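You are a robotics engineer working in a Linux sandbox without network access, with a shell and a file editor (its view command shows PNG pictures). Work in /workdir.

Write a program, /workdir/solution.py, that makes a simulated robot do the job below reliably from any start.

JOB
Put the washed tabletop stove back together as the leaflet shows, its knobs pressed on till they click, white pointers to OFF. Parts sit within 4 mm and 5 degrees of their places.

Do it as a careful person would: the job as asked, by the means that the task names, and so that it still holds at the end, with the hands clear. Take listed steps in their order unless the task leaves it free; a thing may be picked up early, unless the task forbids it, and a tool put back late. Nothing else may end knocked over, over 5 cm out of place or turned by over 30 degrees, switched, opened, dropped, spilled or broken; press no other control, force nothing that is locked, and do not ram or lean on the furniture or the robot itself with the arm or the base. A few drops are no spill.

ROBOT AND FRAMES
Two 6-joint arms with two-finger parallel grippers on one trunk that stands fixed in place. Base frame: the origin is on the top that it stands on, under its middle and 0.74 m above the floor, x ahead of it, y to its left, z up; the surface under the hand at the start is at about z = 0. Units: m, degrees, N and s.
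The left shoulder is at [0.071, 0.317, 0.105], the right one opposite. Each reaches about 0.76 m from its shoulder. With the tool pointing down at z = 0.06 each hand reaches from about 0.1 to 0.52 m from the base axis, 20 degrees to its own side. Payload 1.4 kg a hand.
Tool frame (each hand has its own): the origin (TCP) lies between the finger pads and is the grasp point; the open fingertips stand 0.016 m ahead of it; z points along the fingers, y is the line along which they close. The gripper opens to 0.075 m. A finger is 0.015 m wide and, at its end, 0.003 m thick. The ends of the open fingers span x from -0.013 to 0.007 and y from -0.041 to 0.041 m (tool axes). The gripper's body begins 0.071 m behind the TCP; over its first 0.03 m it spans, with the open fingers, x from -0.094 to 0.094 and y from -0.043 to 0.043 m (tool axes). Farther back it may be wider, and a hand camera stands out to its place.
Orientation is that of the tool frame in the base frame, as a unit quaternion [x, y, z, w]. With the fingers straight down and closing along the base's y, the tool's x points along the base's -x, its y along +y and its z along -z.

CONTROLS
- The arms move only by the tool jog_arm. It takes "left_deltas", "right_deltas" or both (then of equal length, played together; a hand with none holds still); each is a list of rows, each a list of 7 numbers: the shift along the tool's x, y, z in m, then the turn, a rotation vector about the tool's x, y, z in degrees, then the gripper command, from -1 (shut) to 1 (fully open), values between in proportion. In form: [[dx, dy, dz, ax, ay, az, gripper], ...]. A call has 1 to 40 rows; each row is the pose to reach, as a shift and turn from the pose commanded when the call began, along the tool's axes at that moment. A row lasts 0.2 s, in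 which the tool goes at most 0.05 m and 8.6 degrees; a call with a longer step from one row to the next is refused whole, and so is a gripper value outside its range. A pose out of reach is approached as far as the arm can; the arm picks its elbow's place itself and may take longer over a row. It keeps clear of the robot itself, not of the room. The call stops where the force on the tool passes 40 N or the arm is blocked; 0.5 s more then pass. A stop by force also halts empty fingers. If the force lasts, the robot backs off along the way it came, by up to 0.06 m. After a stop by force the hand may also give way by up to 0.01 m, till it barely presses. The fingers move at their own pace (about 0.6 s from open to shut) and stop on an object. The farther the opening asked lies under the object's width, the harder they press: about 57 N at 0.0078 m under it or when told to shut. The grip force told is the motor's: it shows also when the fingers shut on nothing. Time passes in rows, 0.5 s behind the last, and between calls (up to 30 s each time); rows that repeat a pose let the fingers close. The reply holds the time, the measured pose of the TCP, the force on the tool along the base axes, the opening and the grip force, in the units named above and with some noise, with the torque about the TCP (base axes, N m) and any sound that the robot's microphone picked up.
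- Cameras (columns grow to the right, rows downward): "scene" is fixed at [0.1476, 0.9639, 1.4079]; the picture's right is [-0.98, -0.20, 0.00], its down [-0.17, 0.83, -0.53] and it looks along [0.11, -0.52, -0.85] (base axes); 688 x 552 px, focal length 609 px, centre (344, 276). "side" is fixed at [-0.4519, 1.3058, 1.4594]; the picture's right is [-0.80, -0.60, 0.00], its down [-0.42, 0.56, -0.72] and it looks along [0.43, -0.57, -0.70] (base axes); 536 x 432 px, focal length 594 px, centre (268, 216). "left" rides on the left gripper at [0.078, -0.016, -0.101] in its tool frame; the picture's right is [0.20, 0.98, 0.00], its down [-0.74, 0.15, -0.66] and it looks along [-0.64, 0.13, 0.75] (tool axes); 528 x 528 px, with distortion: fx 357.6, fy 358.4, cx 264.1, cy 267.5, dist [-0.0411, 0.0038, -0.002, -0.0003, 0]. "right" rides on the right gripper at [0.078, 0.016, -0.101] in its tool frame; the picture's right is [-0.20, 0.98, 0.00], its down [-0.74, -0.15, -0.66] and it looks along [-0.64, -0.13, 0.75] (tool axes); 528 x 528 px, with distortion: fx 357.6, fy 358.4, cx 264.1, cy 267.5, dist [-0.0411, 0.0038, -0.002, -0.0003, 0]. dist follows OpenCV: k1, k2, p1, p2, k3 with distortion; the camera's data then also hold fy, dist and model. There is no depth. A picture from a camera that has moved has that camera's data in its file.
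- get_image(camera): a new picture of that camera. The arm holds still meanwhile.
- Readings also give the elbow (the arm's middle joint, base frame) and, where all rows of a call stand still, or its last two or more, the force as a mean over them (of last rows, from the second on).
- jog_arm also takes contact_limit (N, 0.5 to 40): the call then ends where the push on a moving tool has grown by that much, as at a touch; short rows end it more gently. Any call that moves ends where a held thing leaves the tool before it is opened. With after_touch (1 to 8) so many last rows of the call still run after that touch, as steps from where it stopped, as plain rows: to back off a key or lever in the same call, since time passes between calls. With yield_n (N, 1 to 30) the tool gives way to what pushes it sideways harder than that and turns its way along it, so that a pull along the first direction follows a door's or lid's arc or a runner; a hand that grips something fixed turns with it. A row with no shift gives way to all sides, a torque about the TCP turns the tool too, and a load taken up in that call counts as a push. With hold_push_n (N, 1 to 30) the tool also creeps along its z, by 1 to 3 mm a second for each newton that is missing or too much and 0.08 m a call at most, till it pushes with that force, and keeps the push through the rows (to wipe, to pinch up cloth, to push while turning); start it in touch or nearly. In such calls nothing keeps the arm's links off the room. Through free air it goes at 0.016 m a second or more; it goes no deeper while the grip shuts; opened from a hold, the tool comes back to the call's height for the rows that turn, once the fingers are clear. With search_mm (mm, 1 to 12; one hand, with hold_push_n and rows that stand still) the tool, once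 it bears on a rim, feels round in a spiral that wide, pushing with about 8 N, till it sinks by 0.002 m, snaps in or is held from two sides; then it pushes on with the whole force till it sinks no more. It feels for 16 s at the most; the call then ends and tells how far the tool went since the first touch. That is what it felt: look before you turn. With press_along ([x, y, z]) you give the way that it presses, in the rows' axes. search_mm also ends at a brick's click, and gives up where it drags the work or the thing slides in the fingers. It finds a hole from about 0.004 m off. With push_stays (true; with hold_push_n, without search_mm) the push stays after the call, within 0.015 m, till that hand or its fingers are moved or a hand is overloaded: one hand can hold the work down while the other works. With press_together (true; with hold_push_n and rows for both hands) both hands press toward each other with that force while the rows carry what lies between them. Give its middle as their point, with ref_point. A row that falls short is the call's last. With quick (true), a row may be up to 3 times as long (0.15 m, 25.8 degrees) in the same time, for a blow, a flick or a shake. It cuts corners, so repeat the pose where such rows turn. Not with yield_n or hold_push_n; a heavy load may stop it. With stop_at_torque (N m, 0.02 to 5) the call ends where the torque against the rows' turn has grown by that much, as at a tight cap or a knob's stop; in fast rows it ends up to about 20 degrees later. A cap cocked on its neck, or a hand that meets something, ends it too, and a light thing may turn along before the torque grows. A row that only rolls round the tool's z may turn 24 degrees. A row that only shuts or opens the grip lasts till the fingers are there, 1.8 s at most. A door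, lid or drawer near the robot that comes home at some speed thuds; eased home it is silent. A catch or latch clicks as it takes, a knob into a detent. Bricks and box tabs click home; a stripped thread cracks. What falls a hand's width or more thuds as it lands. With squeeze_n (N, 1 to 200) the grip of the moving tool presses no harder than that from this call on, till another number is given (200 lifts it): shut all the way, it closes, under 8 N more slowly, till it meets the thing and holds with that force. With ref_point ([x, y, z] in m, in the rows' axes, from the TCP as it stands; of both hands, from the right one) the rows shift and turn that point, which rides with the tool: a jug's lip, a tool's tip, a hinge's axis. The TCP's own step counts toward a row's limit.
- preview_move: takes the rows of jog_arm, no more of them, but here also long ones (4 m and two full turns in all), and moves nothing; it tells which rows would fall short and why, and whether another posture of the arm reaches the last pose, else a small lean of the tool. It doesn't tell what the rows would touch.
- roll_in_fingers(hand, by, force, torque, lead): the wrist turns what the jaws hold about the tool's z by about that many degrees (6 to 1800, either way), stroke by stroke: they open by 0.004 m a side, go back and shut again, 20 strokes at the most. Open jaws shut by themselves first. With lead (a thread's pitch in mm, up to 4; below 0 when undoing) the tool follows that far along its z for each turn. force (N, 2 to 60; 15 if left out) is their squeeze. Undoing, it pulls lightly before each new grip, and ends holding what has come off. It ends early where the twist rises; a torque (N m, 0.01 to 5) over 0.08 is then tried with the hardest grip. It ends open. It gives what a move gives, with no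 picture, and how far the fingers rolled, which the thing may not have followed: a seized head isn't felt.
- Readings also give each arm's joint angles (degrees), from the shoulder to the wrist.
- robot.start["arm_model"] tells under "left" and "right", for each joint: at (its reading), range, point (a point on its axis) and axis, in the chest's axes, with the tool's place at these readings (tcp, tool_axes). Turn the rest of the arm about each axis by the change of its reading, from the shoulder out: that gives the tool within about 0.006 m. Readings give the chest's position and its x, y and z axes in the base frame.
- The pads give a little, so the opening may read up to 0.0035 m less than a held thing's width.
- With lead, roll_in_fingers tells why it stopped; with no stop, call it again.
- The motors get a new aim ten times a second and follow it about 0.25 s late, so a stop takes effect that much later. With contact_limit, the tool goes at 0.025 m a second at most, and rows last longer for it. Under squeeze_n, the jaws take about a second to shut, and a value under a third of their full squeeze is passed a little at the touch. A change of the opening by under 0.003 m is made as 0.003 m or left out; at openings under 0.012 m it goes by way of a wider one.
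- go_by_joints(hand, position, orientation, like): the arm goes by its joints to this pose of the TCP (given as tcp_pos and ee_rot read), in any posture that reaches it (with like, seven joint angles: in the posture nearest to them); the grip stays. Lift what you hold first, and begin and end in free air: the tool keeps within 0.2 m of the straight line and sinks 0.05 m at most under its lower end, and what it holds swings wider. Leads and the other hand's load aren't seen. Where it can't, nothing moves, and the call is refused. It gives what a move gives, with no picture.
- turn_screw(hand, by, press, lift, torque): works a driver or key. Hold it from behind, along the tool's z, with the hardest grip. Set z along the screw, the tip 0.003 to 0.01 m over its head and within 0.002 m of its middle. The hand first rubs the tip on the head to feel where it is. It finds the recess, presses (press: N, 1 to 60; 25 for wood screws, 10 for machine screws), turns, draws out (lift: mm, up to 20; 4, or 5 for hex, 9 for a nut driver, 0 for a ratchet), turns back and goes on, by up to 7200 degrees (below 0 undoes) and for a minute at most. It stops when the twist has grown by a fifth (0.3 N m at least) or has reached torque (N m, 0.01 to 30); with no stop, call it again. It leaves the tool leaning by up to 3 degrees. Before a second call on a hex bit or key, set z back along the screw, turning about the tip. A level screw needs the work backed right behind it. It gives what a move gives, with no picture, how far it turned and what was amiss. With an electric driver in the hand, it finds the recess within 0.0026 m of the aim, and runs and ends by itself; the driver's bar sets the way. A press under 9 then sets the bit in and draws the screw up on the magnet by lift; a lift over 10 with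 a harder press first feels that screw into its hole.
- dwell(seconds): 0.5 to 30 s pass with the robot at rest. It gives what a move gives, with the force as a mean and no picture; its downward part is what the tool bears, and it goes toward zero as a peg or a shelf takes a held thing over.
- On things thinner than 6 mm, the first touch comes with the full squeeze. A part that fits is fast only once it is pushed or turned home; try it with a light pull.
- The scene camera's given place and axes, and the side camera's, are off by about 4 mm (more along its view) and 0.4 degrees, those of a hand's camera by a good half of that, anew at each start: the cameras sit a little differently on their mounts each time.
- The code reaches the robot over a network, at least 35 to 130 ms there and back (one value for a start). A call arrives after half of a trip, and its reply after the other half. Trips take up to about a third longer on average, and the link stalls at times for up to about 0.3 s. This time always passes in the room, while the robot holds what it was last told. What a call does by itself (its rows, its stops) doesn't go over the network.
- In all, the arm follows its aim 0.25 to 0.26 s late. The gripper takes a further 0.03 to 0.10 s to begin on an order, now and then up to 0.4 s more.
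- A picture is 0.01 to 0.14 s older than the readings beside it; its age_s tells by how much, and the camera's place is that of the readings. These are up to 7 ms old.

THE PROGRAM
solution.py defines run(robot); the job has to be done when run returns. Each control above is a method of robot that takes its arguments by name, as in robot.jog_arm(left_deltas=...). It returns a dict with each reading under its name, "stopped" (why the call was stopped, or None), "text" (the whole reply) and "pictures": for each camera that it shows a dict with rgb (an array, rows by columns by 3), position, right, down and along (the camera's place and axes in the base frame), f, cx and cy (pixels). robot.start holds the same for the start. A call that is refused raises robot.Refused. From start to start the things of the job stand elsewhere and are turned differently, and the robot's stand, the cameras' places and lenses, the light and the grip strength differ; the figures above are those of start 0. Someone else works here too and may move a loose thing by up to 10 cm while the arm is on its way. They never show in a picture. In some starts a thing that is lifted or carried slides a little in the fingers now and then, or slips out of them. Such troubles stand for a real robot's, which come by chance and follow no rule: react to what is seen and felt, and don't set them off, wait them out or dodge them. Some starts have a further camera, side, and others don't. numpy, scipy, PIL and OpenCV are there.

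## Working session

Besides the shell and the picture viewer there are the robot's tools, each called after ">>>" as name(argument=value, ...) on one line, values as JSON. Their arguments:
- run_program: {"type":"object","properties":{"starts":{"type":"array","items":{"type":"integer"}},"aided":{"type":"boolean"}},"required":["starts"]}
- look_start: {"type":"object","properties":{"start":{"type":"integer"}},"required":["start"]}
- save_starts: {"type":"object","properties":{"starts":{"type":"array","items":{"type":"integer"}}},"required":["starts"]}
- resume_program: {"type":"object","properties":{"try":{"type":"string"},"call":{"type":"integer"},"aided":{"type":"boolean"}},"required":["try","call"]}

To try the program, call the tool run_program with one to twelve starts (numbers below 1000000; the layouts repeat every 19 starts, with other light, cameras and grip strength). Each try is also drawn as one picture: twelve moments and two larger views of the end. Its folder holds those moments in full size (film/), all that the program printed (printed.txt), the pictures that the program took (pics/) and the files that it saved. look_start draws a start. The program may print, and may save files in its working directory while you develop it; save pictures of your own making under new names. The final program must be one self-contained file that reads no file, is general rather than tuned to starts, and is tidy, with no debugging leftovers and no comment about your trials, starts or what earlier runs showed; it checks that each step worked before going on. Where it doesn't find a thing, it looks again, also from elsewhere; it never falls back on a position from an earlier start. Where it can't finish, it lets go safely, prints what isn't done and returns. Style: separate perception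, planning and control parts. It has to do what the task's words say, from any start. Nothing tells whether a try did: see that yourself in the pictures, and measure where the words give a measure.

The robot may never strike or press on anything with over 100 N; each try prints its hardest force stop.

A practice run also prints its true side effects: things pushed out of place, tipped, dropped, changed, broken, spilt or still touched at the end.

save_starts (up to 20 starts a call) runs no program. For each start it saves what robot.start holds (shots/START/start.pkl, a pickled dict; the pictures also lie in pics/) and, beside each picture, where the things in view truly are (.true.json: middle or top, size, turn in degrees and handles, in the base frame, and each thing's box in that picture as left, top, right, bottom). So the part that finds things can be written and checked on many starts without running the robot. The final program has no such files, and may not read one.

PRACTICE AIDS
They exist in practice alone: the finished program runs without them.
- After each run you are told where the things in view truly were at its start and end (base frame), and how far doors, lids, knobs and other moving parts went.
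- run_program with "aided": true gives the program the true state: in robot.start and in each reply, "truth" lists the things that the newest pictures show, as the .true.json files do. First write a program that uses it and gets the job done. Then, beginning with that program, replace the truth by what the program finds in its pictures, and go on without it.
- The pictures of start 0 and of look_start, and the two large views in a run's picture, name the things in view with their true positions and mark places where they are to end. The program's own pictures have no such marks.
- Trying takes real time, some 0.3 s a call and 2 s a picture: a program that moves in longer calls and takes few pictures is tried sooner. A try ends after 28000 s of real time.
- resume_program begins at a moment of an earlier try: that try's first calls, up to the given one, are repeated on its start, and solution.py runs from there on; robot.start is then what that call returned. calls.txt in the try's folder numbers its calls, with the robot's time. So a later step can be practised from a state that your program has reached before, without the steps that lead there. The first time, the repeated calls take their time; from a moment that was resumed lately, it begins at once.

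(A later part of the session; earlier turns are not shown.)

```bash
cd /workdir; cat src/i_job.py
```

```text
@dataclasses.dataclass
class Load:
    """A part in a hand."""
    thing: Thing
    hold: np.ndarray        # its pose in the tool frame
    width: float
    origin: np.ndarray      # where it was taken from


class Handler:
    """Picks parts up and sets them down with one arm, checking each move by sight and feel."""

    def __init__(self, shop, arm):
        self.shop, self.arm = shop, arm

    def rise(self, kind):
        self.shop.lift(self.arm, hover_height(kind))

    def let_go(self, kind, width):
        self.arm.grip(open_for(width))
        self.rise(kind)

    def hover_over(self, thing, plan):
        """Go over a part and fit the planned grip to a picture from there; returns how far that moved it."""
        shop, arm, kind = self.shop, self.arm, thing.kind
        hover = shop.postures(arm, shift(z=hover_height(kind, plan.snug)) @ plan.tool)
        if own_gap(arm.side, hover[None], FULL_OPENING) > 0.002:
            arm.open_wide()
        else:
            arm.grip(open_for(plan.width, plan.snug))
        shop.move(arm, hover)
        seen = self.see_under(shop.picture(arm), thing)
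        print("   under", round(seen.score, 2), show(inv(thing.frame) @ seen.frame))
        if seen.score < 0.45:
            thing.doubtful = True
            raise Setback("the %s isn't under the hand" % kind.name)
        frame, moved = settled(seen, thing.frame), norm(seen.middle - thing.middle)
        plan.tool, thing.frame = frame @ inv(thing.frame) @ plan.tool, frame
        return moved

    def see_under(self, view, thing):
        seen = track(view, thing.kind, thing.frame, [0.005] * 3 + [0.04] * 3, self.shop.bodies(thing), 12)
        seen.score -= 0.15 * (not has_hue(view, thing.kind, seen.frame))
        return seen

    def pick(self, thing, plan):
        shop, arm, kind = self.shop, self.arm, thing.kind
        tip = apply(inv(thing.frame) @ plan.tool, finger_points(plan.width, 1))[:, 2].min()
        heights, gate = descent(hover_height(kind, plan.snug), kind.height - tip + 0.005, 0)
        arm.grip(open_for(plan.width, plan.snug))
        rows = arm.rehearse(shop.line(arm, plan.tool, heights), gate, 0.0015)
        thing.doubtful = True
        trouble = arm.run(np.vstack([rows, rows[-1]]))
        short = (inv(plan.tool) @ shop.tool(arm))[:3, 3]
        print("   reach", short * 1e3)
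        if trouble or norm(short) > 0.006:
            self.rise(kind)
            raise Setback("the fingers didn't get down to the %s" % kind.name)
        arm.shut(plan.width)
        print("   width", arm.width)
        if not arm.holds(plan.width):
            self.let_go(kind, plan.width)
            raise Setback("the fingers missed the %s" % kind.name)
        hold = centred(inv(shop.tool(arm)) @ thing.frame, plan.hold)
        return Load(thing, hold, plan.width, thing.frame)

    def nudge(self, thing, tool, way):
        """Push a part along the table with the shut fingers."""
        shop, arm, hover = self.shop, self.arm, hover_height(thing.kind)
        arm.grip(0)
        shop.tried.append(tool)
        shop.move(arm, shop.postures(arm, shift(z=hover) @ tool))
        heights, gate = descent(hover, thing.kind.height, 0)
        rows = arm.rehearse(shop.line(arm, tool, heights), gate, 0.003)
        thing.frame, thing.doubtful = shift(*0.7 * way) @ thing.frame, True
        with going_on():
            arm.must(arm.run(rows))
            arm.weave(shop.postures(arm, pose(pos=np.outer(np.linspace(0, 1, 8), way)) @ tool), 3)
            print("   nudged", (shop.tool(arm) - shift(*way) @ tool)[:3, 3] * 1e3)
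        self.rise(thing.kind)

    def feel_hold(self, load):
        if not self.arm.holds(load.width):
            raise Setback("the %s has slipped" % load.thing.kind.name)

    def see_hold(self, load):
        """Take a picture, and measure in it how the part lies in the fingers."""
        self.feel_hold(load)
        view, tool, thing = self.shop.picture(self.arm), self.shop.tool(self.arm), load.thing
        seen = track_held(view, thing.kind, tool, load.hold)
        print("   hold", round(seen.score, 2), show(inv(tool @ load.hold) @ seen.frame))
        if seen.score < 0.4:
            raise Setback("the %s can't be made out in the hand" % thing.kind.name)
        thing.frame, load.hold = seen.frame, inv(tool) @ seen.frame
        return view

    def carry(self, load, targets, costs=0.0):
        """Take the load over that one of the targets which suits the hand best, and return it."""
        shop, arm, kind = self.shop, self.arm, load.thing.kind
        floor = apply(targets[0], outline(kind))[:, 2].min() - 0.003
        costs = costs + tool_costs(shop.space(arm, load.thing, alone=True), targets @ inv(load.hold),
                                   open_for(load.width), hover_height(kind), floor, caution=0)
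        if not np.isfinite(costs.min()):
            raise Setback("the %s can't be set down as it is held" % kind.name)
        target = targets[costs.argmin()]
        hover = shop.postures(arm, shift(z=hover_height(kind)) @ target @ inv(load.hold))
        shop.move(arm, hover, apply(load.hold, outline(kind)), load.thing)
        return target

    def lower(self, load, target, lead):
        """Bring the load straight down until it rests."""
        heights, gate = descent(hover_height(load.thing.kind), lead + 0.005, -0.003)
        rows = self.arm.rehearse(self.shop.line(self.arm, target @ inv(load.hold), heights), gate, 0.0006)
        self.arm.must(self.arm.run(np.vstack([rows, rows[-1]])))

    def height_over(self, load, target):
        print("   down", show(inv(target) @ self.shop.tool(self.arm) @ load.hold))
        return (self.shop.tool(self.arm) @ load.hold - target)[2, 3]

    def put(self, load, place, guided):
        """Bring the load to a seat, over what guides it there, or to a free place; returns its pose at rest."""
        return self.insert(load, place) if guided else self.set_down(load, place)

    def set_down(self, load, place, look=True):
        target = self.carry(load, *tipped(load.thing.kind, place, load.hold))
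        if look:
            self.see_hold(load)
        self.lower(load, target, 0.002)
        self.let_go(load.thing.kind, load.width)
        return upright(target, place[2, 3])

    def insert(self, load, seat):
        """Bring the load home on a seat and let go; returns the seat as the hand's camera has it."""
        kind = load.thing.kind
        for attempt in range(4):
            target = self.carry(load, alike(kind, seat))
            target = self.sighted(self.see_hold(load), kind, target)
            if self.slip_on(load, target, attempt):
                self.let_go(kind, load.width)
                return target
            self.rise(kind)
        raise Setback("the %s doesn't go home" % kind.name)

    def sighted(self, view, kind, seat):
        """A seat's pose as a view has the stove, and what the part goes onto there."""
        shop = self.shop
        drifted = sight_stove(view, shop.stove, shop.DRIFT, shop.covers())[0] @ inv(shop.stove) @ seat
        seen = sight_seat(view, kind, drifted, shop.bodies()) if kind.guide else None
        print("   seat", (drifted - seat)[:3, 3] * 1e3, None if seen is None else (seen - seat)[:3, 3] * 1e3)
        return drifted if seen is None else seen

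    def slip_on(self, load, target, attempt):
        """Lower a round part over its guide, feeling for it if it catches; knobs are pressed till they click."""
        arm, kind = self.arm, load.thing.kind
        arm.clicked = False
        self.lower(load, target, kind.lead)
        down = -self.shop.tool(arm)[2, :3]
        if self.height_over(load, target) > kind.lead / 2:
            arm.feel_round(down, 0.003 + 0.001 * attempt)
        if self.height_over(load, target) > kind.lead / 2:
            return False
        for force in (22, 30) if kind is KNOB else ():
            if not arm.clicked:
                arm.press(down, force)
        return arm.clicked or kind is not KNOB

    def ways_out(self, load, stops):
        """How a load may be put down after a setback: at a stop, back where it was, or where it is."""
        return ([functools.partial(self.put, load, *stop) for stop in stops[:1]]
                + [functools.partial(self.set_down, load, load.origin, look) for look in (True, False)]
                + [functools.partial(self.touch_down, load)])

    def unload(self, load, stops):
        """Get the hand empty after a setback."""
        arm, thing = self.arm, load.thing
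        for way in self.ways_out(load, stops):
            if arm.holds(load.width, 0.02):
                with going_on():
                    self.rise(thing.kind)
                    thing.frame = way()
                    return
        thing.frame = self.shop.beneath(self.shop.tool(arm) @ load.hold)
        self.let_go(thing.kind, load.width)

    def touch_down(self, load):
        """Lower the load where it is until it meets something, and let go."""
        shop, arm = self.shop, self.arm
        frame = shop.tool(arm) @ load.hold
        drop = apply(frame, outline(load.thing.kind))[:, 2].min() - shop.beneath(frame)[2, 3]
        arm.run(shop.line(arm, shop.tool(arm), np.linspace(0, -drop, 12)), contact_limit=10)
        frame = shop.tool(arm) @ load.hold
        self.let_go(load.thing.kind, load.width)
        return frame


class GuardHandler(Handler):
    """Handles the wind guard. It is too long for the holding hand's camera, so the other hand watches."""

    def see_under(self, view, thing):
        line = [swings(end, 0.012, 0) for end in (GUARD.radius, -GUARD.radius)]
        return sight_guard([view], TRIM, thing.frame, 2 * line, self.shop.bodies(thing))

    def pick(self, thing, plan):
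        load = super().pick(thing, plan)
        self.arm.burden = apply(load.hold, UP * GUARD.height / 2)
        return load

    def let_go(self, kind, width):
        self.arm.burden = None
        super().let_go(kind, width)

    def see_hold(self, load):
        self.feel_hold(load)
        load.thing.frame = self.shop.tool(self.arm) @ load.hold

    def ways_out(self, load, stops):
        return [functools.partial(self.touch_down, load)]

    def insert(self, load, seat):
        for attempt in range(8):
            with going_on():
                load.hold = load.hold @ inv(self.carry(load, alike(GUARD, seat))) @ seat
                self.thread(load, seat, attempt)
                self.let_go(GUARD, load.width)
                return seat
            self.feel_hold(load)
            self.rise(GUARD)
        raise Setback("the wind guard doesn't go home")

    def thread(self, load, seat, attempt):
        """Work the guard into its clips, the end at the other hand first.

        Later attempts are watched from elsewhere, and aim the second end a little aside.
        """
        distance, aside = 0.21 + 0.03 * (attempt % 3), 1.5 * (attempt // 2) * (-1) ** attempt
        self.watch(load, seat, distance)
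        self.arm.weave(self.postures(load, seat, FIRST_END_IN), 8)
        across, _, height = self.watch(load, seat, distance)[0]
        if abs(across) > 0.0035 or height > 0.022:
            raise Setback("the guard's first end missed its clip")
        self.arm.weave(self.postures(load, seat, SECOND_END_IN + [0, aside, 0, 0, 0]))
        across, _, height = self.watch(load, seat, distance).T
        if abs(across).max() > 0.005 or height.max() > 0.014:
            raise Setback("the guard's second end missed its clip")

    def postures(self, load, seat, marks):
        """Postures that take the guard through marks; it leans a little if the arm can't reach them otherwise."""
        frames = guard_poses(seat, -self.arm.side, marks)
        for lean in np.array([0, -1.5, -3, -4.5]) * DEG:
            path, room = self.shop.model(self.arm).joints(frames @ pose(rot_y(lean)) @ inv(load.hold))
            if room.min() > 0:
                return path
        raise Setback("the clips are out of the %s arm's reach" % self.arm.name)

    def watch(self, load, seat, distance):
        """Measure with both hands' cameras how the guard is held; returns where its ends are."""
        shop, arm, thing, first = self.shop, self.arm, load.thing, -self.arm.side
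        self.see_hold(load)
        views = shop.look_twice(shop.other(arm), apply(shop.stove, CLIP_VIEW * [1, first, 1]), distance, alone=False)
        views.append(shop.picture(arm, shop.DRIFT))
        seen = guard_in_hand(views, thing.frame, inv(load.hold)[1, 3], first * GUARD.radius, shop.bodies(thing))
        print("   both", round(seen.score, 2), show(inv(thing.frame) @ seen.frame), guard_ends(seat, first, seen.frame).ravel() * 1e3)
        if seen.score < 0.42:
            raise Setback("the wind guard can't be made out in the hand")
        thing.frame, load.hold = seen.frame, inv(shop.tool(arm)) @ seen.frame
        return guard_ends(seat, first, seen.frame)


class Assembly:
    """Puts the parts on the stove, step by step as the leaflet shows."""
    ROUNDS = 5      # times that the work is taken up, with a look over the stove after each
    PATIENCE = 5    # transfers that may be begun for one seat in a round
    AWKWARD = 14    # a part whose transfer costs more is first pushed to a better place

    def __init__(self, robot):
        self.shop = Workshop(robot)
        self.spots, self.holders = [], []

    def prepare(self):
        """Find the stove and calibrate the arms on it, then look for the leaflet and the parts."""
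        shop = self.shop
        for camera in 2 * [name for name in shop.samples if name not in SIDE]:
            with going_on():
                shop.park_both()
                shop.leaflet = find_leaflet([view for arm in shop.arms.values() for view in shop.calibrate(arm)])
                print("   leaflet", show(shop.leaflet))
                break
            with going_on():
                shop.park_both()
            shop.calibration = shop.uncalibrated(shop.robot.get_image(camera=camera)["pictures"][camera])
        else:
            raise Setback("the stove wasn't found")
        with going_on():
            shop.survey(KINDS, 8)
        self.spots = board_spots(shop.things)
        self.holders = [dataclasses.replace(thing) for thing in self.loose(GUARD)]

    def build(self, steps=STEPS):
        for _ in range(self.ROUNDS):
            with going_on():
                for kinds in steps:
                    for kind, seat in self.far_to_near(kinds):
                        self.fill(kind, seat)
            with going_on():
                self.inspect()
            if not self.open_seats(sum(steps, [])):
                return

    def inspect(self):
        """Look over the parts that aren't hidden; one that isn't on its seat counts as loose again."""
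        print("   inspect")
        seated, views = [thing for thing in self.shop.things if thing.seat is not None], []
        for thing in sorted(seated, key=lambda thing: thing.middle[1]):
            hidden = thing.kind in [BOWL] + RINGS and any(
                0.004 < (other.frame - thing.frame)[2, 3] and norm(other.middle - thing.middle) < 0.04 for other in seated)
            if not hidden and not self.shop.rests(thing, views):
                thing.seat, thing.doubtful = None, True

    def finish(self):
        """Take the hands clear, and tell what is left undone."""
        for _ in range(2):
            with going_on():
                self.shop.park_both()
        missing = [kind.name for kind, _ in self.open_seats(KINDS)]
        print("Not put on: %s." % ", ".join(missing) if missing else "The stove is back together.")

    def open_seats(self, kinds):
        taken = [(thing.kind, thing.seat) for thing in self.shop.things]
        return [(kind, k) for kind in kinds for k in range(len(kind.seats)) if (kind, k) not in taken]

    def loose(self, kind):
        return [thing for thing in self.shop.things if thing.kind is kind and thing.seat is None]

    def far_to_near(self, kinds):
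        """The open seats, farthest from where the parts lie first, so that the nearer ones can serve as stops."""
        supply = np.mean([thing.middle for kind in kinds for thing in self.loose(kind)] or [np.zeros(3)], 0)
        return sorted(self.open_seats(kinds), key=lambda seat: -norm(
            (self.shop.stove @ seat[0].seats[seat[1]])[:3, 3] - supply))

    def stops(self, thing, seat):
        """Where a part may be set down on its way, and whether it goes over a guide there."""
        shop, kind = self.shop, thing.kind
        if kind is GUARD:
            return []
        if kind.is_wide:
            places = [shop.stove @ kind.seats[k] for _, k in self.open_seats([kind]) if k != seat]
        else:
            places = [shop.stove @ pose(rot_z(yaw * DEG), (-0.066, y * BURNER_PITCH, 0))
                      for y in (-0.5, 0.5) for yaw in range(0, 360, 45 if kind is KNOB else 360)]
        others = [other for other in shop.things if other.seat is None and other is not thing]
        stops = [(place, kind.is_wide) for place in places
                 if not any(overlap(other, Thing(kind, place)) for other in others)]
        spots = free_spots(self.spots, kind, others + self.holders + [thing])
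        return stops + [(place, False) for place in spots]

    def plan(self, thing, seat, arms=tuple(SIDE)):
        spaces = {name: self.shop.space(arm, thing, alone=True) for name, arm in self.shop.arms.items()}
        return plan_transfer(spaces, thing, self.shop.stove @ thing.kind.seats[seat], self.stops(thing, seat), arms)

    def fill(self, kind, seat):
        """Get a part onto a seat, looking again and starting over after each setback."""
        for _ in range(self.PATIENCE):
            things = self.candidates(kind)
            with going_on():
                self.transfer(*self.choose(things, seat), seat)
            if (kind, seat) not in self.open_seats([kind]):
                return
        raise Setback("no %s could be put on" % kind.name)

    def candidates(self, kind):
        """The parts of a kind that may be moved next, looked for if need be; what lies on the stove goes first."""
        shop = self.shop
        for thing in self.loose(kind):
            if thing.doubtful and thing in shop.things:
                with going_on():
                    shop.locate(thing, shop.nearest_arm(thing.middle))
        if shop.lacking([kind]):
            with going_on():
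                shop.search(kind)
        if not self.loose(kind):
            raise Setback("no %s can be found" % kind.name)
        return [thing for thing in self.loose(kind) if shop.on_stove(thing.middle)] or self.loose(kind)

    def choose(self, things, seat):
        """The part that is easiest to move, and the hand for it; what lies on other parts goes first."""
        shop = self.shop
        options = [(plan.cost - 200 * thing.middle[2], shop.arms[plan.arm], thing) if plan
                   else (np.inf, shop.nearest_arm(thing.middle), thing)
                   for thing in things for plan in [self.plan(thing, seat)]]
        _, arm, thing = min(options, key=lambda option: option[0])
        return thing, (GuardHandler if thing.kind is GUARD else Handler)(shop, arm)

    def line_up(self, hand, thing, seat):
        """Hover over a part until a picture from there confirms the grip that is planned.

        A part that lies awkwardly is pushed to a better place instead; then there is no plan yet.
        """
        shop = self.shop
        for _ in range(4):
            plan = self.plan(thing, seat, [hand.arm.name])
            cost = plan.cost if plan else np.inf
            may_topple = thing.kind is GUARD or (thing.kind is KNOB and tilt_of(thing.frame) > 10 * DEG)
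            if cost > self.AWKWARD and not may_topple and not shop.on_stove(thing.middle):
                push = plan_nudge(shop.space(hand.arm, thing, alone=True), thing, cost + 3)
                print("   nudge", cost, push and push[1] * 1e3)
                if push:
                    hand.nudge(thing, *push)
                    return None
            if plan is None:
                thing.doubtful = True
                raise Setback("the %s can't be gripped" % thing.kind.name)
            shop.tried.append(plan.tool)
            if hand.hover_over(thing, plan) < 0.008:
                return plan
        raise Setback("the %s doesn't hold still in the pictures" % thing.kind.name)

    def transfer(self, thing, hand, seat):
        """Move a part one leg of its way to a seat."""
        shop, kind = self.shop, thing.kind
        if not shop.on_stove(thing.middle):
            thing = shop.locate(thing, hand.arm)
        if thing is None:
            raise Setback("the %s isn't where it was" % kind.name)
        plan = self.line_up(hand, thing, seat)
        if plan is None:
            return
        print(" >", kind.name, seat, plan.arm, "final" if plan.final else "stop", "cost %.1f" % plan.cost, "lean %.0f" % (np.arccos(min(1, -plan.tool[2, 2])) / DEG), "snug" * plan.snug)
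        load = hand.pick(thing, plan)
        shop.tried.pop()
        try:
            hand.rise(kind)
            hand.see_hold(load)
            thing.frame = hand.put(load, plan.target, plan.guided)
        except Setback as setback:
            print("Setback:", setback)
            shop.tried.append(shop.tool(hand.arm))
            hand.unload(load, self.stops(thing, seat))
            return
        hand.arm.open_wide()
        if not shop.rests(thing, [] if kind is GUARD else [shop.picture(hand.arm)]):
            raise Setback("the %s doesn't rest as it should" % kind.name)
        thing.doubtful = False
        if plan.final:
            thing.frame, thing.seat = shop.stove @ kind.seats[seat], seat


def run(robot):
    job = Assembly(robot)
    with going_on():
        job.prepare()
        job.build()
    job.finish()
```

```bash
cd /workdir; cat src/f_grasps.py
```

```text
REGRIP_COST, SLANT_COST, SNUG_COST = 2.0, 2.5, 3.0
LEANS = np.array([-55, -50, -45, -40, -33, -24, -12, 0, 8, 16, 24, 30, 35, 40, 45, 52, 60, 68])
# How far, in degrees, the jaws may be askew to a part and still right it as they close.
SLANTS = {"bowl": 12, "ring": 9, "cover": 4, "support": 15, "guard": 0, "knob": 18}


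def pinch(place, heading, lean, tip, band):
    """The tool's pose with its fingertips at the height tip, and its pads round place within a band of heights."""
    rot = tool_rotation(heading * DEG, lean * DEG)
    pad = np.array([[x, 0, z] for z in np.linspace(0.016, -0.02, 37) for x in np.arange(
        FINGER_FRONT, np.interp(-z, -FINGER[:, 0], FINGER[:, 1]), -MM)])
    lift = tip * MM - (pad[pad[:, 2] > 0] @ rot[2]).min()
    heights = (pad @ rot[2] + lift) / MM
    touching = pad[(band[0] <= heights) & (heights <= band[1])]
    foremost = touching[touching[:, 2] > touching[:, 2].max() - 0.0135]
    return pose(rot, np.r_[np.array(place) * MM - rot[:2] @ foremost.mean(0), lift])


def part_gaps(kind, tools, ahead):
    """How near a shut hand at these poses comes to a part, leaving out what is farther ahead along the tool."""
    centres, radii = (np.concatenate(both) for both in zip(*(hand_spheres(side, 0.0) for side in SIDE.values())))
    counted = centres[:, 2] < ahead
    return (kind.shape.distance(apply(tools, centres[counted])) - radii[counted]).min(1)


@functools.lru_cache(None)
def grips(kind):
    """The ways to hold a part: tool poses in its frame, widths between the pads, and costs."""
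    across, prong = 2 * kind.radius / MM, 51 * np.sqrt(0.5)
    holds = {  # place, heading, height of the fingertips, band of heights that is gripped, width, cost
        "bowl": [((0, y), 0, 5.5, (5.5, 14), 2, 0) for y in (-51, 51)],
        "ring": [((0, 0), 0, tip, (tip, 17), across, cost) for tip, cost in ((4.5, 0), (8, 0.7))],
        "cover": [((0, 0), 0, 4.5, (6, 13.1), across, 0)],
        "support": [((prong, prong), heading, 28, (34, 44.5), 5.2, 0) for heading in (45, 225)],
        "guard": [((0, y), 90, tip, (67, 75), 8, cost + aside)
                  for y, aside in ((-75, 6), (-60, 2.5), (-30, 1), (0, 0), (30, 1))
                  for tip, cost in ((40, 0), (49, 0.3), (58, 1))],
        "knob": [((0, 0), heading, 12, (12, 25), 10.8, 0) for heading in (0, 180)]
                + [((0, 0), heading, 12, (12, 25), 29.2, 1.5) for heading in (90, 270)]
                + [((0, 0), heading, 3, (3, 8.9), across, 2) for heading in range(0, 360, 20)],
    }[kind.family]
    rows = [(pinch(place, heading, lean, tip, band), width * MM, cost)
            for place, heading, tip, band, width, cost in holds for lean in LEANS]
    tools, widths, costs = (np.array(column) for column in zip(*rows))
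    return tools, widths, np.where(part_gaps(kind, tools, -0.06) > 0.004, costs, np.inf)


def alike(kind, frame):
    """All poses in which a part is as good as in the given one."""
    return frame @ pose(rot_z(np.linspace(0, 2 * np.pi, kind.turns or 36, False)))


def open_for(width, snug=False):
    return min(width + (0.012 if snug else 0.022), FULL_OPENING)


def hover_height(kind, snug=False):
    """How far a part is lifted before it goes sideways; a support has to clear the whole burner."""
    return {"support": 0.06, "guard": 0.044}.get(kind.family, 0.04) - 0.01 * snug


def tool_costs(space, tools, opening, hover, floor, caution=1.0, spare=0.0):
    """How awkward each tool pose is to come down to from a height; inf if it can't be done.

    spare is the room that the joints should have left for moves round that pose.
    """
    (high, room_above), (low, room) = space.model.joints(shift(z=hover) @ tools), space.model.joints(tools)
    room = np.minimum(room, room_above)
    usable = room > 3 * DEG * caution
    costs = np.full(len(tools), np.inf)
    if usable.any():
        high, low = high[usable], low[usable]
        gap, lowest = space.distances(np.vstack([low, (low + high) / 2, high]), opening)
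        gap, lowest = gap.reshape(3, -1).min(0), lowest[:len(low)]
        lean = np.arccos(np.clip(-tools[usable, 2, 2], -1, 1))
        cost = ((lean / (28 * DEG)) ** 2 + np.clip(1.5 - (room[usable] - spare) / (7 * DEG), 0, None) ** 2
                + np.clip(1.5 - low[:, 2] / (30 * DEG), 0, None) * 2 + np.clip(2 - gap / 0.006, 0, None) ** 2
                + (low[:, 4] / (45 * DEG)) ** 2 + (low[:, 5] / (150 * DEG)) ** 2)
        costs[usable] = np.where((gap > 0.002 * caution) & (lowest > floor + 0.001), cost, np.inf)
    for tried in space.tried:
        apart = norm((tools - tried)[:, :3, 3]) / 0.08 + norm((tools - tried)[:, :3, :3].reshape(-1, 9)) / 0.6
        costs += 2 * np.clip(1 - apart / 2, 0, None)
    return costs


def slanted(holds, widths, slant):
    """Grips with the hand tipped sideways about its fingertips, and raised to keep the lower one clear."""
    closing, tips = holds[:, :3, 1], apply(holds, [[0, 0, 0.014]])[:, 0]
    turn = pose(Rotation.from_rotvec(np.cross(closing, UP) * slant).as_matrix())
    rise = np.clip((widths / 2 + 0.011) * abs(np.sin(slant)) - 0.0025, 0, None)
    return pose(pos=tips + np.outer(rise, UP)) @ turn @ pose(pos=-tips) @ holds


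def grip_costs(space, kind, frame, slant=0.0, snug=False):
    """For each of a part's grips: the cost of using it at a pose, the tool's pose, and the part's in the tool.

    slant is in units of what the part tolerates. A snug hand comes from lower, and less open.
    """
    holds, widths, _ = grips(kind)
    space = dataclasses.replace(space, leeway=0.006 * snug)
    turned = alike(kind, frame)
    tools = turned[:, None] @ slanted(holds, widths, slant * SLANTS[kind.family] * DEG)
    floor = max(apply(frame, outline(kind))[:, 2].min(), frame[2, 3] - 0.002)
    costs, spare = np.empty(tools.shape[:2]), 8 * DEG * (kind is GUARD)
    for width in np.unique(widths):
        some = tools[:, widths == width]
        costs[:, widths == width] = tool_costs(space, some.reshape(-1, 4, 4), open_for(width, snug),
                                               hover_height(kind, snug), floor, spare=spare).reshape(some.shape[:2])
    best = costs.argmin(0)
    return costs.min(0), tools[best, np.arange(len(holds))], inv(turned[best] @ holds) @ frame


def pick_options(space, kind, frame):
    """Sets of grips on a part, as costs, tool poses, holds and snugness; the riskier ones only if they may pay."""
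    options, least = [], np.inf
    for slant, snug in ((0, False), (1, False), (0, True), (0.5, True), (1, True), (1.7, False), (2.4, False)):
        extra = SLANT_COST * slant ** 1.5 + SNUG_COST * snug
        if not options or (least > extra + 1 and kind is not GUARD):
            for way in {-slant, slant}:
                costs, tools, holds = grip_costs(space, kind, frame, way, snug)
                options.append((costs + grips(kind)[2] + extra, tools, holds, snug))
                least = min(least, options[-1][0].min())
    return options


def tipping_cost(degrees):
    """The price of setting a part down on one edge, from where it rocks flat."""
    return np.where(abs(degrees) <= 30, (degrees / 15) ** 2, np.inf)


def tipped(kind, place, hold):
    """Poses in which a held part may be let go at a free place, level or on one edge, and their costs."""
    closing = unit(hold[1, :3] * [1, 1, 0])
    angles = np.array([0] if kind is GUARD else [0, -10, 10, -20, 20, -30, 30])
    vectors = np.vstack([np.outer(angles, closing), np.outer(angles[1:5], np.cross(closing, UP))])
    turns = pose(Rotation.from_rotvec(vectors * DEG).as_matrix())
    turns[:, 2, 3] = -apply(turns, outline(kind))[..., 2].min(1)
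    spins = np.arange(0, 360, {KNOB: 360, GUARD: 180}.get(kind, 10)) * DEG
    poses = place @ pose(rot_z(spins))[:, None] @ turns
    return poses.reshape(-1, 4, 4), np.tile(tipping_cost(norm(vectors)), len(poses))


@dataclasses.dataclass
class Transfer:
    """One arm takes a part with a grip and sets it down: on a seat, or where it can be gripped anew."""
    cost: float
    arm: str
    tool: np.ndarray
    hold: np.ndarray        # the part's pose in the tool frame once the pads have lined it up
    width: float
    snug: bool
    target: np.ndarray
    guided: bool            # whether the part goes over a guide there
    final: bool


def plan_transfer(spaces, thing, seat, stops, arms=tuple(SIDE)):
    """The first leg of the easiest way to bring a part to a seat, with one stop if that helps.

    Each stop is a pose, and whether the part has to go over a guide there.
    """
    kind = thing.kind
    _, widths, own = grips(kind)
    picks = [(name, *option) for name in arms for option in pick_options(spaces[name], kind, thing.frame)]
    finals = {name: 1.5 * grip_costs(space, kind, seat)[0] for name, space in spaces.items()}

    def leg(places, extra, target, guided, final):
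        for name, costs, tools, holds, snug in picks:
            costs = costs + places[name]
            k = costs.argmin()
            yield Transfer(costs[k] + extra, name, tools[k], holds[k], widths[k], snug, target, guided, final)

    best = min(leg(finals, 0, seat, True, True), key=lambda plan: plan.cost)
    least = min(pick[1].min() for pick in picks) + min(costs.min() for costs in finals.values())
    for stop, guided in stops if best.cost > least + REGRIP_COST else ():
        there = {name: grip_costs(space, kind, stop)[0] for name, space in spaces.items()}
        onward = REGRIP_COST + min((there[name] + own + finals[name]).min() for name in spaces)
        if not guided:
            there = {name: (costs.reshape(-1, 1, len(LEANS)) + tipping_cost(LEANS[:, None] - LEANS)).min(2).ravel()
                     for name, costs in there.items()}
        best = min(best, *leg({name: 0.6 * costs for name, costs in there.items()}, onward, stop, guided, False),
                   key=lambda plan: plan.cost)
    return best if np.isfinite(best.cost) else None


NUDGE = 0.055


@functools.lru_cache(None)
def pokes(kind):
    """Poses from which the shut fingers push a part along x: from behind it, or from within if it is hollow."""
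    heading, lean, roll = (grid.ravel() * DEG for grid in np.meshgrid(
        np.arange(0, 360, 30), np.arange(-30, 51, 10), [-20, 0, 20]))
    rot, bore = tool_rotation(heading, lean) @ rot_x(roll), kind.shape.tubes[:, 0].max()
    tools = np.vstack([pose(rot, [x, 0, min(kind.height - 0.003, 0.013)] - 0.012 * rot[..., 2])
                       for x in [-kind.radius - 0.012] + [bore - 0.012] * int(bore > 0)])
    return tools[part_gaps(kind, tools, 0.02) > 0.002]


def plan_nudge(space, thing, limit):
    """A push that takes a part to where it is easy to grip, as the tool's pose and its way.

    None if there is none that costs less than the limit.
    """
    kind, hover, floor = thing.kind, hover_height(thing.kind), thing.frame[2, 3]
    best = limit, None
    for turn in rot_z(np.arange(0, 360, 15) * DEG):
        way, tools = NUDGE * turn[:, 0], pose(turn, np.r_[thing.middle[:2], floor]) @ pokes(kind)
        frames = pose(pos=np.outer([0.2, 0.4, 0.6, 0.8], way)) @ thing.frame
        if space.gaps(apply(frames, outline(kind)), 0).min() < 0.002:
            continue
        afterwards = min((grip_costs(space, kind, frames[-1], slant)[0] + grips(kind)[2]).min()
                         + SLANT_COST * abs(slant) for slant in (-1, 0, 1))
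        if afterwards < best[0]:
            costs = (afterwards + 2 * tool_costs(space, tools, 0, hover, floor)
                     + tool_costs(space, shift(*way) @ tools, 0, hover, floor))
            best = min(best, (costs.min(), (tools[costs.argmin()], way)), key=lambda option: option[0])
    return best[1]


def board_spots(things):
    """Places that are known to be on a board: where parts lie flat on it, and halfway between those."""
    flat = [thing.frame[:3, 3] for thing in things if thing.kind is not GUARD
            and tilt_of(thing.frame) < 3 * DEG and abs(thing.frame[2, 3] - BOARD_HEIGHT) < 0.005]
    return [(a + b) / 2 for k, a in enumerate(flat) for b in flat[k:] if norm(a - b) < 0.4]


def free_spots(spots, kind, things):
    """For each arm, the two handiest of the spots where a part would lie clear of the things."""
    def is_free(spot):
        return all(thing.kind.shape.distance(apply(inv(thing.frame), [spot + 0.005 * UP]))[0]
                   > kind.radius + (0.035 if thing.kind is GUARD else 0.012)
                   and (thing.kind is GUARD or norm(spot - thing.middle) > thing.kind.radius) for thing in things)

    free = list(filter(is_free, spots))
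    return [shift(*spot) for side in SIDE.values()
            for spot in sorted(free, key=lambda spot: abs(norm((spot - arm_base(side))[:2]) - 0.36))[:2]]


def descent(start, gate, end):
    """Heights for the rows of a straight way down, and the number of the row at the gate."""
    gate = min(gate, start - 0.012)
    above = np.linspace(start, gate, 8)
    return np.r_[above, np.linspace(gate, end, int((gate - end) / 0.003) + 2)[1:]], len(above) - 1


# Marks for the guard, in mm: each end across its slot, shift towards the first end, each end's height.
# One end after the other zigzags down onto its clip, so that it drops into the slot as it brushes over it.
ZIGZAG = np.outer((-1) ** np.arange(20), [1, 1, 0, 0, 0])
FIRST_END_IN = np.vstack([np.linspace([0, 0, -6, 40, 50], [0, 0, -6, 14, 35], 20) + 3.3 * ZIGZAG, [0, 0, -5, 8, 35]])
SECOND_END_IN = np.vstack([np.linspace([0, 0, 4, 12, 36], [0, 0, 5, 10, 14], 16) + 2.8 * ZIGZAG[:16],
                           [[0, 0, 3, 4, 7], [0, 0, 1, -3, -3]]])


def guard_poses(seat, first, marks):
    """Poses of the guard over its seat; first is the side (1 or -1) of the end that goes ahead."""
    across_first, across_second, along, height_first, height_second = marks.T * MM
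    slope = first / (2 * GUARD.radius)
    turn = rot_z(slope * (across_second - across_first)) @ rot_x(slope * (height_first - height_second))
    place = np.c_[(across_first + across_second) / 2, first * along, (height_first + height_second) / 2]
    return seat @ pose(turn, place)


def guard_ends(seat, first, frame):
    """The lower corners of the guard, first end first, in the frame of its seat."""
    return apply(inv(seat) @ frame, np.outer([first, -first], [0, GUARD.radius, 0]))


def centred(hold, planned):
    """A part's pose in the tool frame once the pads have lined it up as planned along their closing axis."""
    turn = Rotation.align_vectors([[0, 1, 0]], [hold[:3, :3] @ planned[1, :3]])[0].as_matrix()
    tips = shift(z=0.012)
    hold = tips @ pose(turn) @ inv(tips) @ hold
    return shift(y=planned[1, 3] - hold[1, 3]) @ hold


def settled(seen, before):
    """A newly seen pose, level if it is nearly so, and not spun about the axis of a round part."""
    frame = seen.frame
    if tilt_of(frame) < 3 * DEG and seen.kind is not GUARD:
        middle = shift(z=seen.kind.height / 2)
        frame = pose(rot_z(yaw_of(frame)), (frame @ middle)[:3, 3]) @ inv(middle)
    return frame if seen.kind.turns else frame @ pose(rot_z(yaw_of(inv(frame) @ before)))
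```

```bash
cd /workdir; cat src/e_motion.py; cat calls.py; cat dev.py; cat tail4.py; cat final.sh
```

```text
# ======================================================================
# Planning
# ======================================================================
@functools.lru_cache(None)
def hand_spheres(side, opening):
    """Centres in the tool frame and radii that cover fingers, housing and camera."""
    fingers = np.vstack([finger_points(opening, sign, 5) for sign in (1, -1)])
    housing = [[x, y, -0.088] for x in np.linspace(-0.08, -0.008, 4) for y in (-0.03, 0, 0.03)]
    camera = [[x, y - 0.016 * side, z] for y in (-0.014, 0.014)
              for x, z in ((0.087, -0.09), (0.104, -0.111), (0.067, -0.108), (0.04, -0.115))]
    radii = np.r_[np.clip(-0.12 * fingers[:, 2], 0, None), [0.02] * len(housing), [0.005] * len(camera)]
    return np.vstack([fingers, housing, camera]), radii


def link_spheres(side, q):
    """Centres and radii that cover the arm from the elbow to the back of the hand."""
    tool, points, axes = chain(side, q)
    elbow, pitch, swivel = (points[..., k, :] for k in (2, 3, 4))
    links = [(elbow, pitch, 6), (swivel - 0.07 * axes[..., 4, :], swivel, 2),
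             (swivel, tool[..., :3, 3] + tool[..., :3, :3] @ [-0.044, 0, -0.11], 2)]
    centres = [a + (b - a) * k / n for a, b, n in links for k in range(n + 1)]
    return np.stack(centres, -2), np.full(len(centres), 0.042)


def arm_points(side, q):
    """Points spread over a whole arm."""
    tool, joints, _ = chain(side, q)
    return np.vstack([np.linspace(joints[0], joints[2], 4), link_spheres(side, q)[0],
                      apply(tool, hand_spheres(side, FULL_OPENING)[0][::12])])


def segment_distance(points, a, b):
    along, offset = (b - a)[:, None], points - a[:, None]
    share = np.clip((offset * along).sum(-1) / (along * along).sum(-1), 0, 1)
    return norm(offset - share[..., None] * along)


def own_gap(side, q, opening):
    """How much nearer the robot would let the hand come to its own upper arm and foot."""
    tool, joints, _ = chain(side, q)
    centres, radii = hand_spheres(side, round(opening, 3))
    points, is_camera = apply(tool, centres), centres[:, 0] > 0.03
    upper_arm = segment_distance(points, joints[:, 1], joints[:, 2]) - np.where(is_camera, 0.037, 0.047)
    return (np.minimum(upper_arm, FOOT.distance(points - arm_base(side)) - 0.026) - radii).min(1)


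@dataclasses.dataclass
class Space:
    """The room that one arm has: floor, fixed and loose bodies, the other arm and its own links."""
    model: ArmModel
    bodies: list
    other_arm: np.ndarray
    floor: float
    tried: list = ()        # tool poses that have led to setbacks
    leeway: float = 0.0     # how much nearer to itself the robot is asked to go; it stops by itself if it can't

    def gaps(self, points, radii, far=0.04):
        """Distance of each sphere from the nearest body, up to far."""
        gaps = np.full(points.shape[:-1], far) + radii
        low, high = points.min((0, 1)) - 0.09, points.max((0, 1)) + 0.09
        for shape, frame in self.bodies:
            if norm(frame[:3, 3] - np.clip(frame[:3, 3], low, high)) < shape.reach:
                near = ((points - frame[:3, 3]) ** 2).sum(-1) < (shape.reach + far + radii) ** 2
                gaps[near] = np.minimum(gaps[near], shape.distance(apply(inv(frame), points[near])))
        return gaps - radii

    def distances(self, q, opening, load=None):
        """For each posture, how near arm, hand and load (points in the tool frame) come to
        any body, and the height of their lowest point."""
        q = np.atleast_2d(q)
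        points, radii = hand_spheres(self.model.side, round(opening, 3))
        if load is not None:
            points, radii = np.vstack([points, load]), np.r_[radii, np.zeros(len(load))]
        points = apply(self.model.tool(q), points)
        own = own_gap(self.model.side, q, opening) + self.leeway
        if load is not None:
            joints = apply(self.model.base, chain(self.model.side, q)[1])
            own = np.minimum.reduce([own] + [
                segment_distance(points[:, -len(load):], joints[:, k], joints[:, k + 1]).min(1) - 0.04 for k in (1, 2)])
        links, link_radii = link_spheres(self.model.side, q)
        coarse = np.concatenate([points[:, ::12], links], 1)
        apart = norm(coarse[:, :, None] - self.other_arm).min((1, 2)) - 0.1
        points, radii = np.concatenate([points, links], 1), np.r_[radii, link_radii]
        return np.minimum.reduce([self.gaps(points, radii).min(1), apart, own]), (points[..., 2] - radii).min(1)

    def clearance(self, q, opening, load=None):
        gap, lowest = self.distances(q, opening, load)
        return np.minimum(gap, lowest - self.floor)

    def route(self, start, goal, opening, load=None):
        """Postures from start to goal that keep as clear of everything as can be, or None."""
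        ramp = 0.25 * np.linspace(0, 1, 33)
        ends = self.distances([start, goal], opening, load)
        wanted = [np.minimum(most, np.minimum(first + ramp, last + ramp[::-1]))
                  for most, (first, last) in zip((0.025, self.floor + 0.025), ends)]
        best = np.inf, None
        for path in detours(start, goal):
            if (joint_room(path).min() < min(0, joint_room(path[[0, -1]]).min()) - DEG
                    or path[:, 2].min() < min(start[2], goal[2], 55 * DEG) - DEG):
                continue
            gap, lowest = self.distances(path, opening, load)
            short = (max((wanted[0] - gap).max(), 0.5 * (wanted[1] - lowest).max())
                     + 10 * max((np.minimum(wanted[0], 0) - gap).max(), 0))
            detour = (abs(np.diff(path, axis=0)).sum(0) - abs(goal - start)).max()
            best = min(best, (short + 0.005 * detour, path), key=lambda option: option[0])
            if short < 0.003:
                break
        return best[1]


def detours(start, goal):
    """Paths between two postures: straight in the joints, then arched, then bent more and more at random."""
    even = np.linspace(0, 1, 33)[:, None]
    share = even - 0.7 * np.sin(2 * np.pi * even) / (2 * np.pi)
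    plateau = np.sin(np.pi / 2 * np.clip(np.minimum(share, 1 - share) / 0.3, 0, 1))

    def bent(arch, dwell, bulge=0.0):
        across = np.clip((share - dwell) / (1 - 2 * dwell), 0, 1)
        path = start + (goal - start) * across + bulge * np.sin(np.pi * across)
        rise = arch * DEG * plateau[:, 0]
        path[:, 1] -= rise
        path[:, 3] += np.clip(JOINT_HIGH[3] - 2 * DEG - path[:, 3], -90, rise)
        return path

    for arch, dwell in ((0, 0), (3, 0), (6, 0), (6, 0.2), (12, 0), (12, 0.2), (20, 0), (20, 0.25), (32, 0.25)):
        yield bent(arch, dwell)
    dice = np.random.default_rng(0)
    for size in np.linspace(0.3, 1.3, 160):
        turret, fold, swivel, roll = dice.normal(0, [15, 20, 10, 25]) * DEG * size
        yield bent(dice.uniform(0, 30) * size, dice.uniform(0.05, 0.3),
                   np.array([turret, -fold, fold, 0, swivel, roll]))


def parking(space):
    """A folded posture, turned as far away from the other arm as there is room for."""
    q = np.array([[heading * space.model.side, -8, 94, 78, 0, 0] for heading in range(75, 0, -10)]) * DEG
    return q[np.argmax(np.minimum(space.clearance(q, FULL_OPENING), 0.04))]


def viewpoints(model, target, distances):
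    """Postures from which the hand's camera has the target in the free part of its picture."""
    heading = np.arctan2(*(target - arm_base(model.side))[1::-1])
    yaw, lean, distance = (grid.ravel() for grid in np.meshgrid(
        heading + np.arange(-90, 91, 18) * DEG, np.arange(-30, 51, 8) * DEG, distances))
    rot = tool_rotation(yaw, lean)
    ray = rot @ model.mount[:3, :3] @ unit(np.array([0, -0.42, 1]))
    q, room = model.joints(pose(rot, target - ray * distance[:, None] - rot @ model.mount[:3, 3]))
    return q[room > 4 * DEG]


def overviews(model):
    """Postures that hold the camera high over the arm's whole working area."""
    heading, reach, height, lean, turn = (grid.ravel() for grid in np.meshgrid(
        np.arange(-100, 101, 12.5) * DEG, [0.16, 0.24, 0.32, 0.4, 0.48], [0.13, 0.19, 0.25],
        np.arange(-20, 41, 10) * DEG, np.array([-70, 0, 70]) * DEG))
    place = np.c_[reach * np.cos(heading), reach * np.sin(heading), height] + arm_base(model.side) * [1, 1, 0]
    q, room = model.joints(pose(tool_rotation(heading + turn, lean), place))
    return q[room > 4 * DEG]


def coverage(model, lens, q, points, margin, farthest):
    """For each posture, which points its picture would show well enough."""
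    camera = model.tool(q) @ model.mount
    rays = points - camera[:, None, :3, 3]
    steep = -unit(rays)[..., 2] > np.cos(60 * DEG)
    return lens.shows(apply(inv(camera), points), margin) & steep & (norm(rays) < farthest)


def first_clear(space, q, costs, opening, least=0.02):
    """The cheapest of the postures that keeps its distance from everything, or None."""
    order = np.argsort(costs)[:np.isfinite(costs).sum()]
    for k in range(0, len(order), 20):
        batch = order[k:k + 20]
        clear = space.clearance(q[batch], opening) > least
        if clear.any():
            return q[batch[clear.argmax()]]
    return None
from lib import *
def calls(run):
    L=readlog(run); n=0; R={}
    for e in L:
        if e[0] not in('note','start','refused'): n+=1; R[n]=e
    return L,R
if __name__=='__main__':
  L,R=calls(sys.argv[1])
  for k in range(int(sys.argv[2]),int(sys.argv[3])+1):
    name,kw,r=R[k]
    if name=='get_image': print(k,'img',kw); continue
    h='left' if 'left_deltas' in kw or kw.get('hand')=='left' else 'right'
    print(k,name,h,len(kw.get(h+'_deltas',[])),np.array(r[h+'_tcp_pos'])*1e3,(posture_of(r,h)/DEG).round(1),r[h+'_ft_force'],r[h+'_gripper_width'],r.get('heard'),(r['stopped'] or '')[:60])


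# ---------------------------------------------------------------- dev logging
import pickle as _pk, time as _tm, sys as _sys, traceback as _tb
class _Log:
    def __init__(s, r):
        s.r = r; s.start = r.start; s.Refused = r.Refused; s.f = open('log.pk', 'wb'); s.n = 0; s.truth = r.start.get('truth'); s.put('start', {}, r.start); s.clock = 0
    def put(s, name, kw, rep):
        d = dict(rep); d['pictures'] = {k: {**p, 'rgb': cv2.imencode('.png', p['rgb'])[1]} for k, p in rep.get('pictures', {}).items()}
        _pk.dump((name, kw, d), s.f); s.f.flush()
    def note(s, name, **kw): _pk.dump(('note', name, kw), s.f); s.f.flush()
    def __getattr__(s, name):
        def call(**kw):
            if _tm.process_time() > 1100: raise RuntimeError('dev cpu cap')
            try: rep = getattr(s.r, name)(**kw)
            except s.r.Refused as e: print('REFUSED', name, str(e)[:200]); _pk.dump(('refused', kw, str(e)), s.f); raise
            s.n += 1; s.put(name, kw, rep); s.truth = rep.get('truth', s.truth); s.clock = rep.get('clock', s.clock)
            if rep.get('stopped'): print('  STOP', s.n, rep['stopped'])
            return rep
        return call
def _instrument(robot,job):
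    w=job.shop; g=globals(); pic=w.picture; trk=g['track']; reh=Arm.rehearse; run_=Arm.run
    def picture(arm,*a,**k):
        v=pic(arm,*a,**k); v.n=robot.n; robot.note('view',frame=v.frame,arm=arm.name,width=arm.width,mount=w.model(arm).mount,tool=w.tool(arm),stove=w.stove,n=robot.n,tag=_sys._getframe(1).f_code.co_name,things=[(t.kind.name,t.frame,t.seat) for t in w.things]); return v
    def track(view,kind,frame,*a,**k):
        r=trk(view,kind,frame,*a,**k); robot.note('track',n=view.n,kind=kind.name,prior=frame,frame=r.frame,score=r.score,tag=_sys._getframe(1).f_code.co_name); return r
    def run(s,rows,**k):
        r=run_(s,rows,**k); robot.note('run',n=robot.n,arm=s.name,last=np.array(rows)[-1],q=s.q,tag=_sys._getframe(1).f_code.co_name); return r
    def rehearse(s,path,gate,tol,*a):
        robot.note('rehearse',n=robot.n,arm=s.name,path=path,gate=gate,tol=tol); return reh(s,path,gate,tol,*a)
    w.picture=picture; g['track']=track; Arm.rehearse=rehearse; Arm.run=run
def show(f):
    return (to_vector(f) * ([1e3] * 3 + [1 / DEG] * 3)).round(1)
def run(robot):
    robot=_Log(robot); t0=_tm.process_time(); job=Assembly(robot); w=job.shop; np.set_printoptions(precision=1,suppress=True,linewidth=150)
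    out=open('dev.txt','w'); real=print
    def pr(*a):
        real('%3d'%robot.n,*a,file=out,flush=True)
        if not str(a[0]).startswith(' '): real(robot.n,*a)
    globals()['print']=pr
    _instrument(robot,job)
    try:
        with going_on():
            job.prepare(); print(' lacking',[k.name for k in w.lacking(KINDS)],len(w.things))
            job.build(_STEPS)
        job.finish()
    except Exception: print(_tb.format_exc(limit=-3))
    print('cpu',round(_tm.process_time()-t0),'clock',robot.clock)
_STEPS=STEPS
#!/bin/bash
cd /workdir; cat src/[a-z]_*.py | grep -v '^ *print("   ' | grep -v '^ *print(" >"' > solution.py; python3 -m py_compile solution.py && wc -l solution.py && python3 lint.py
```

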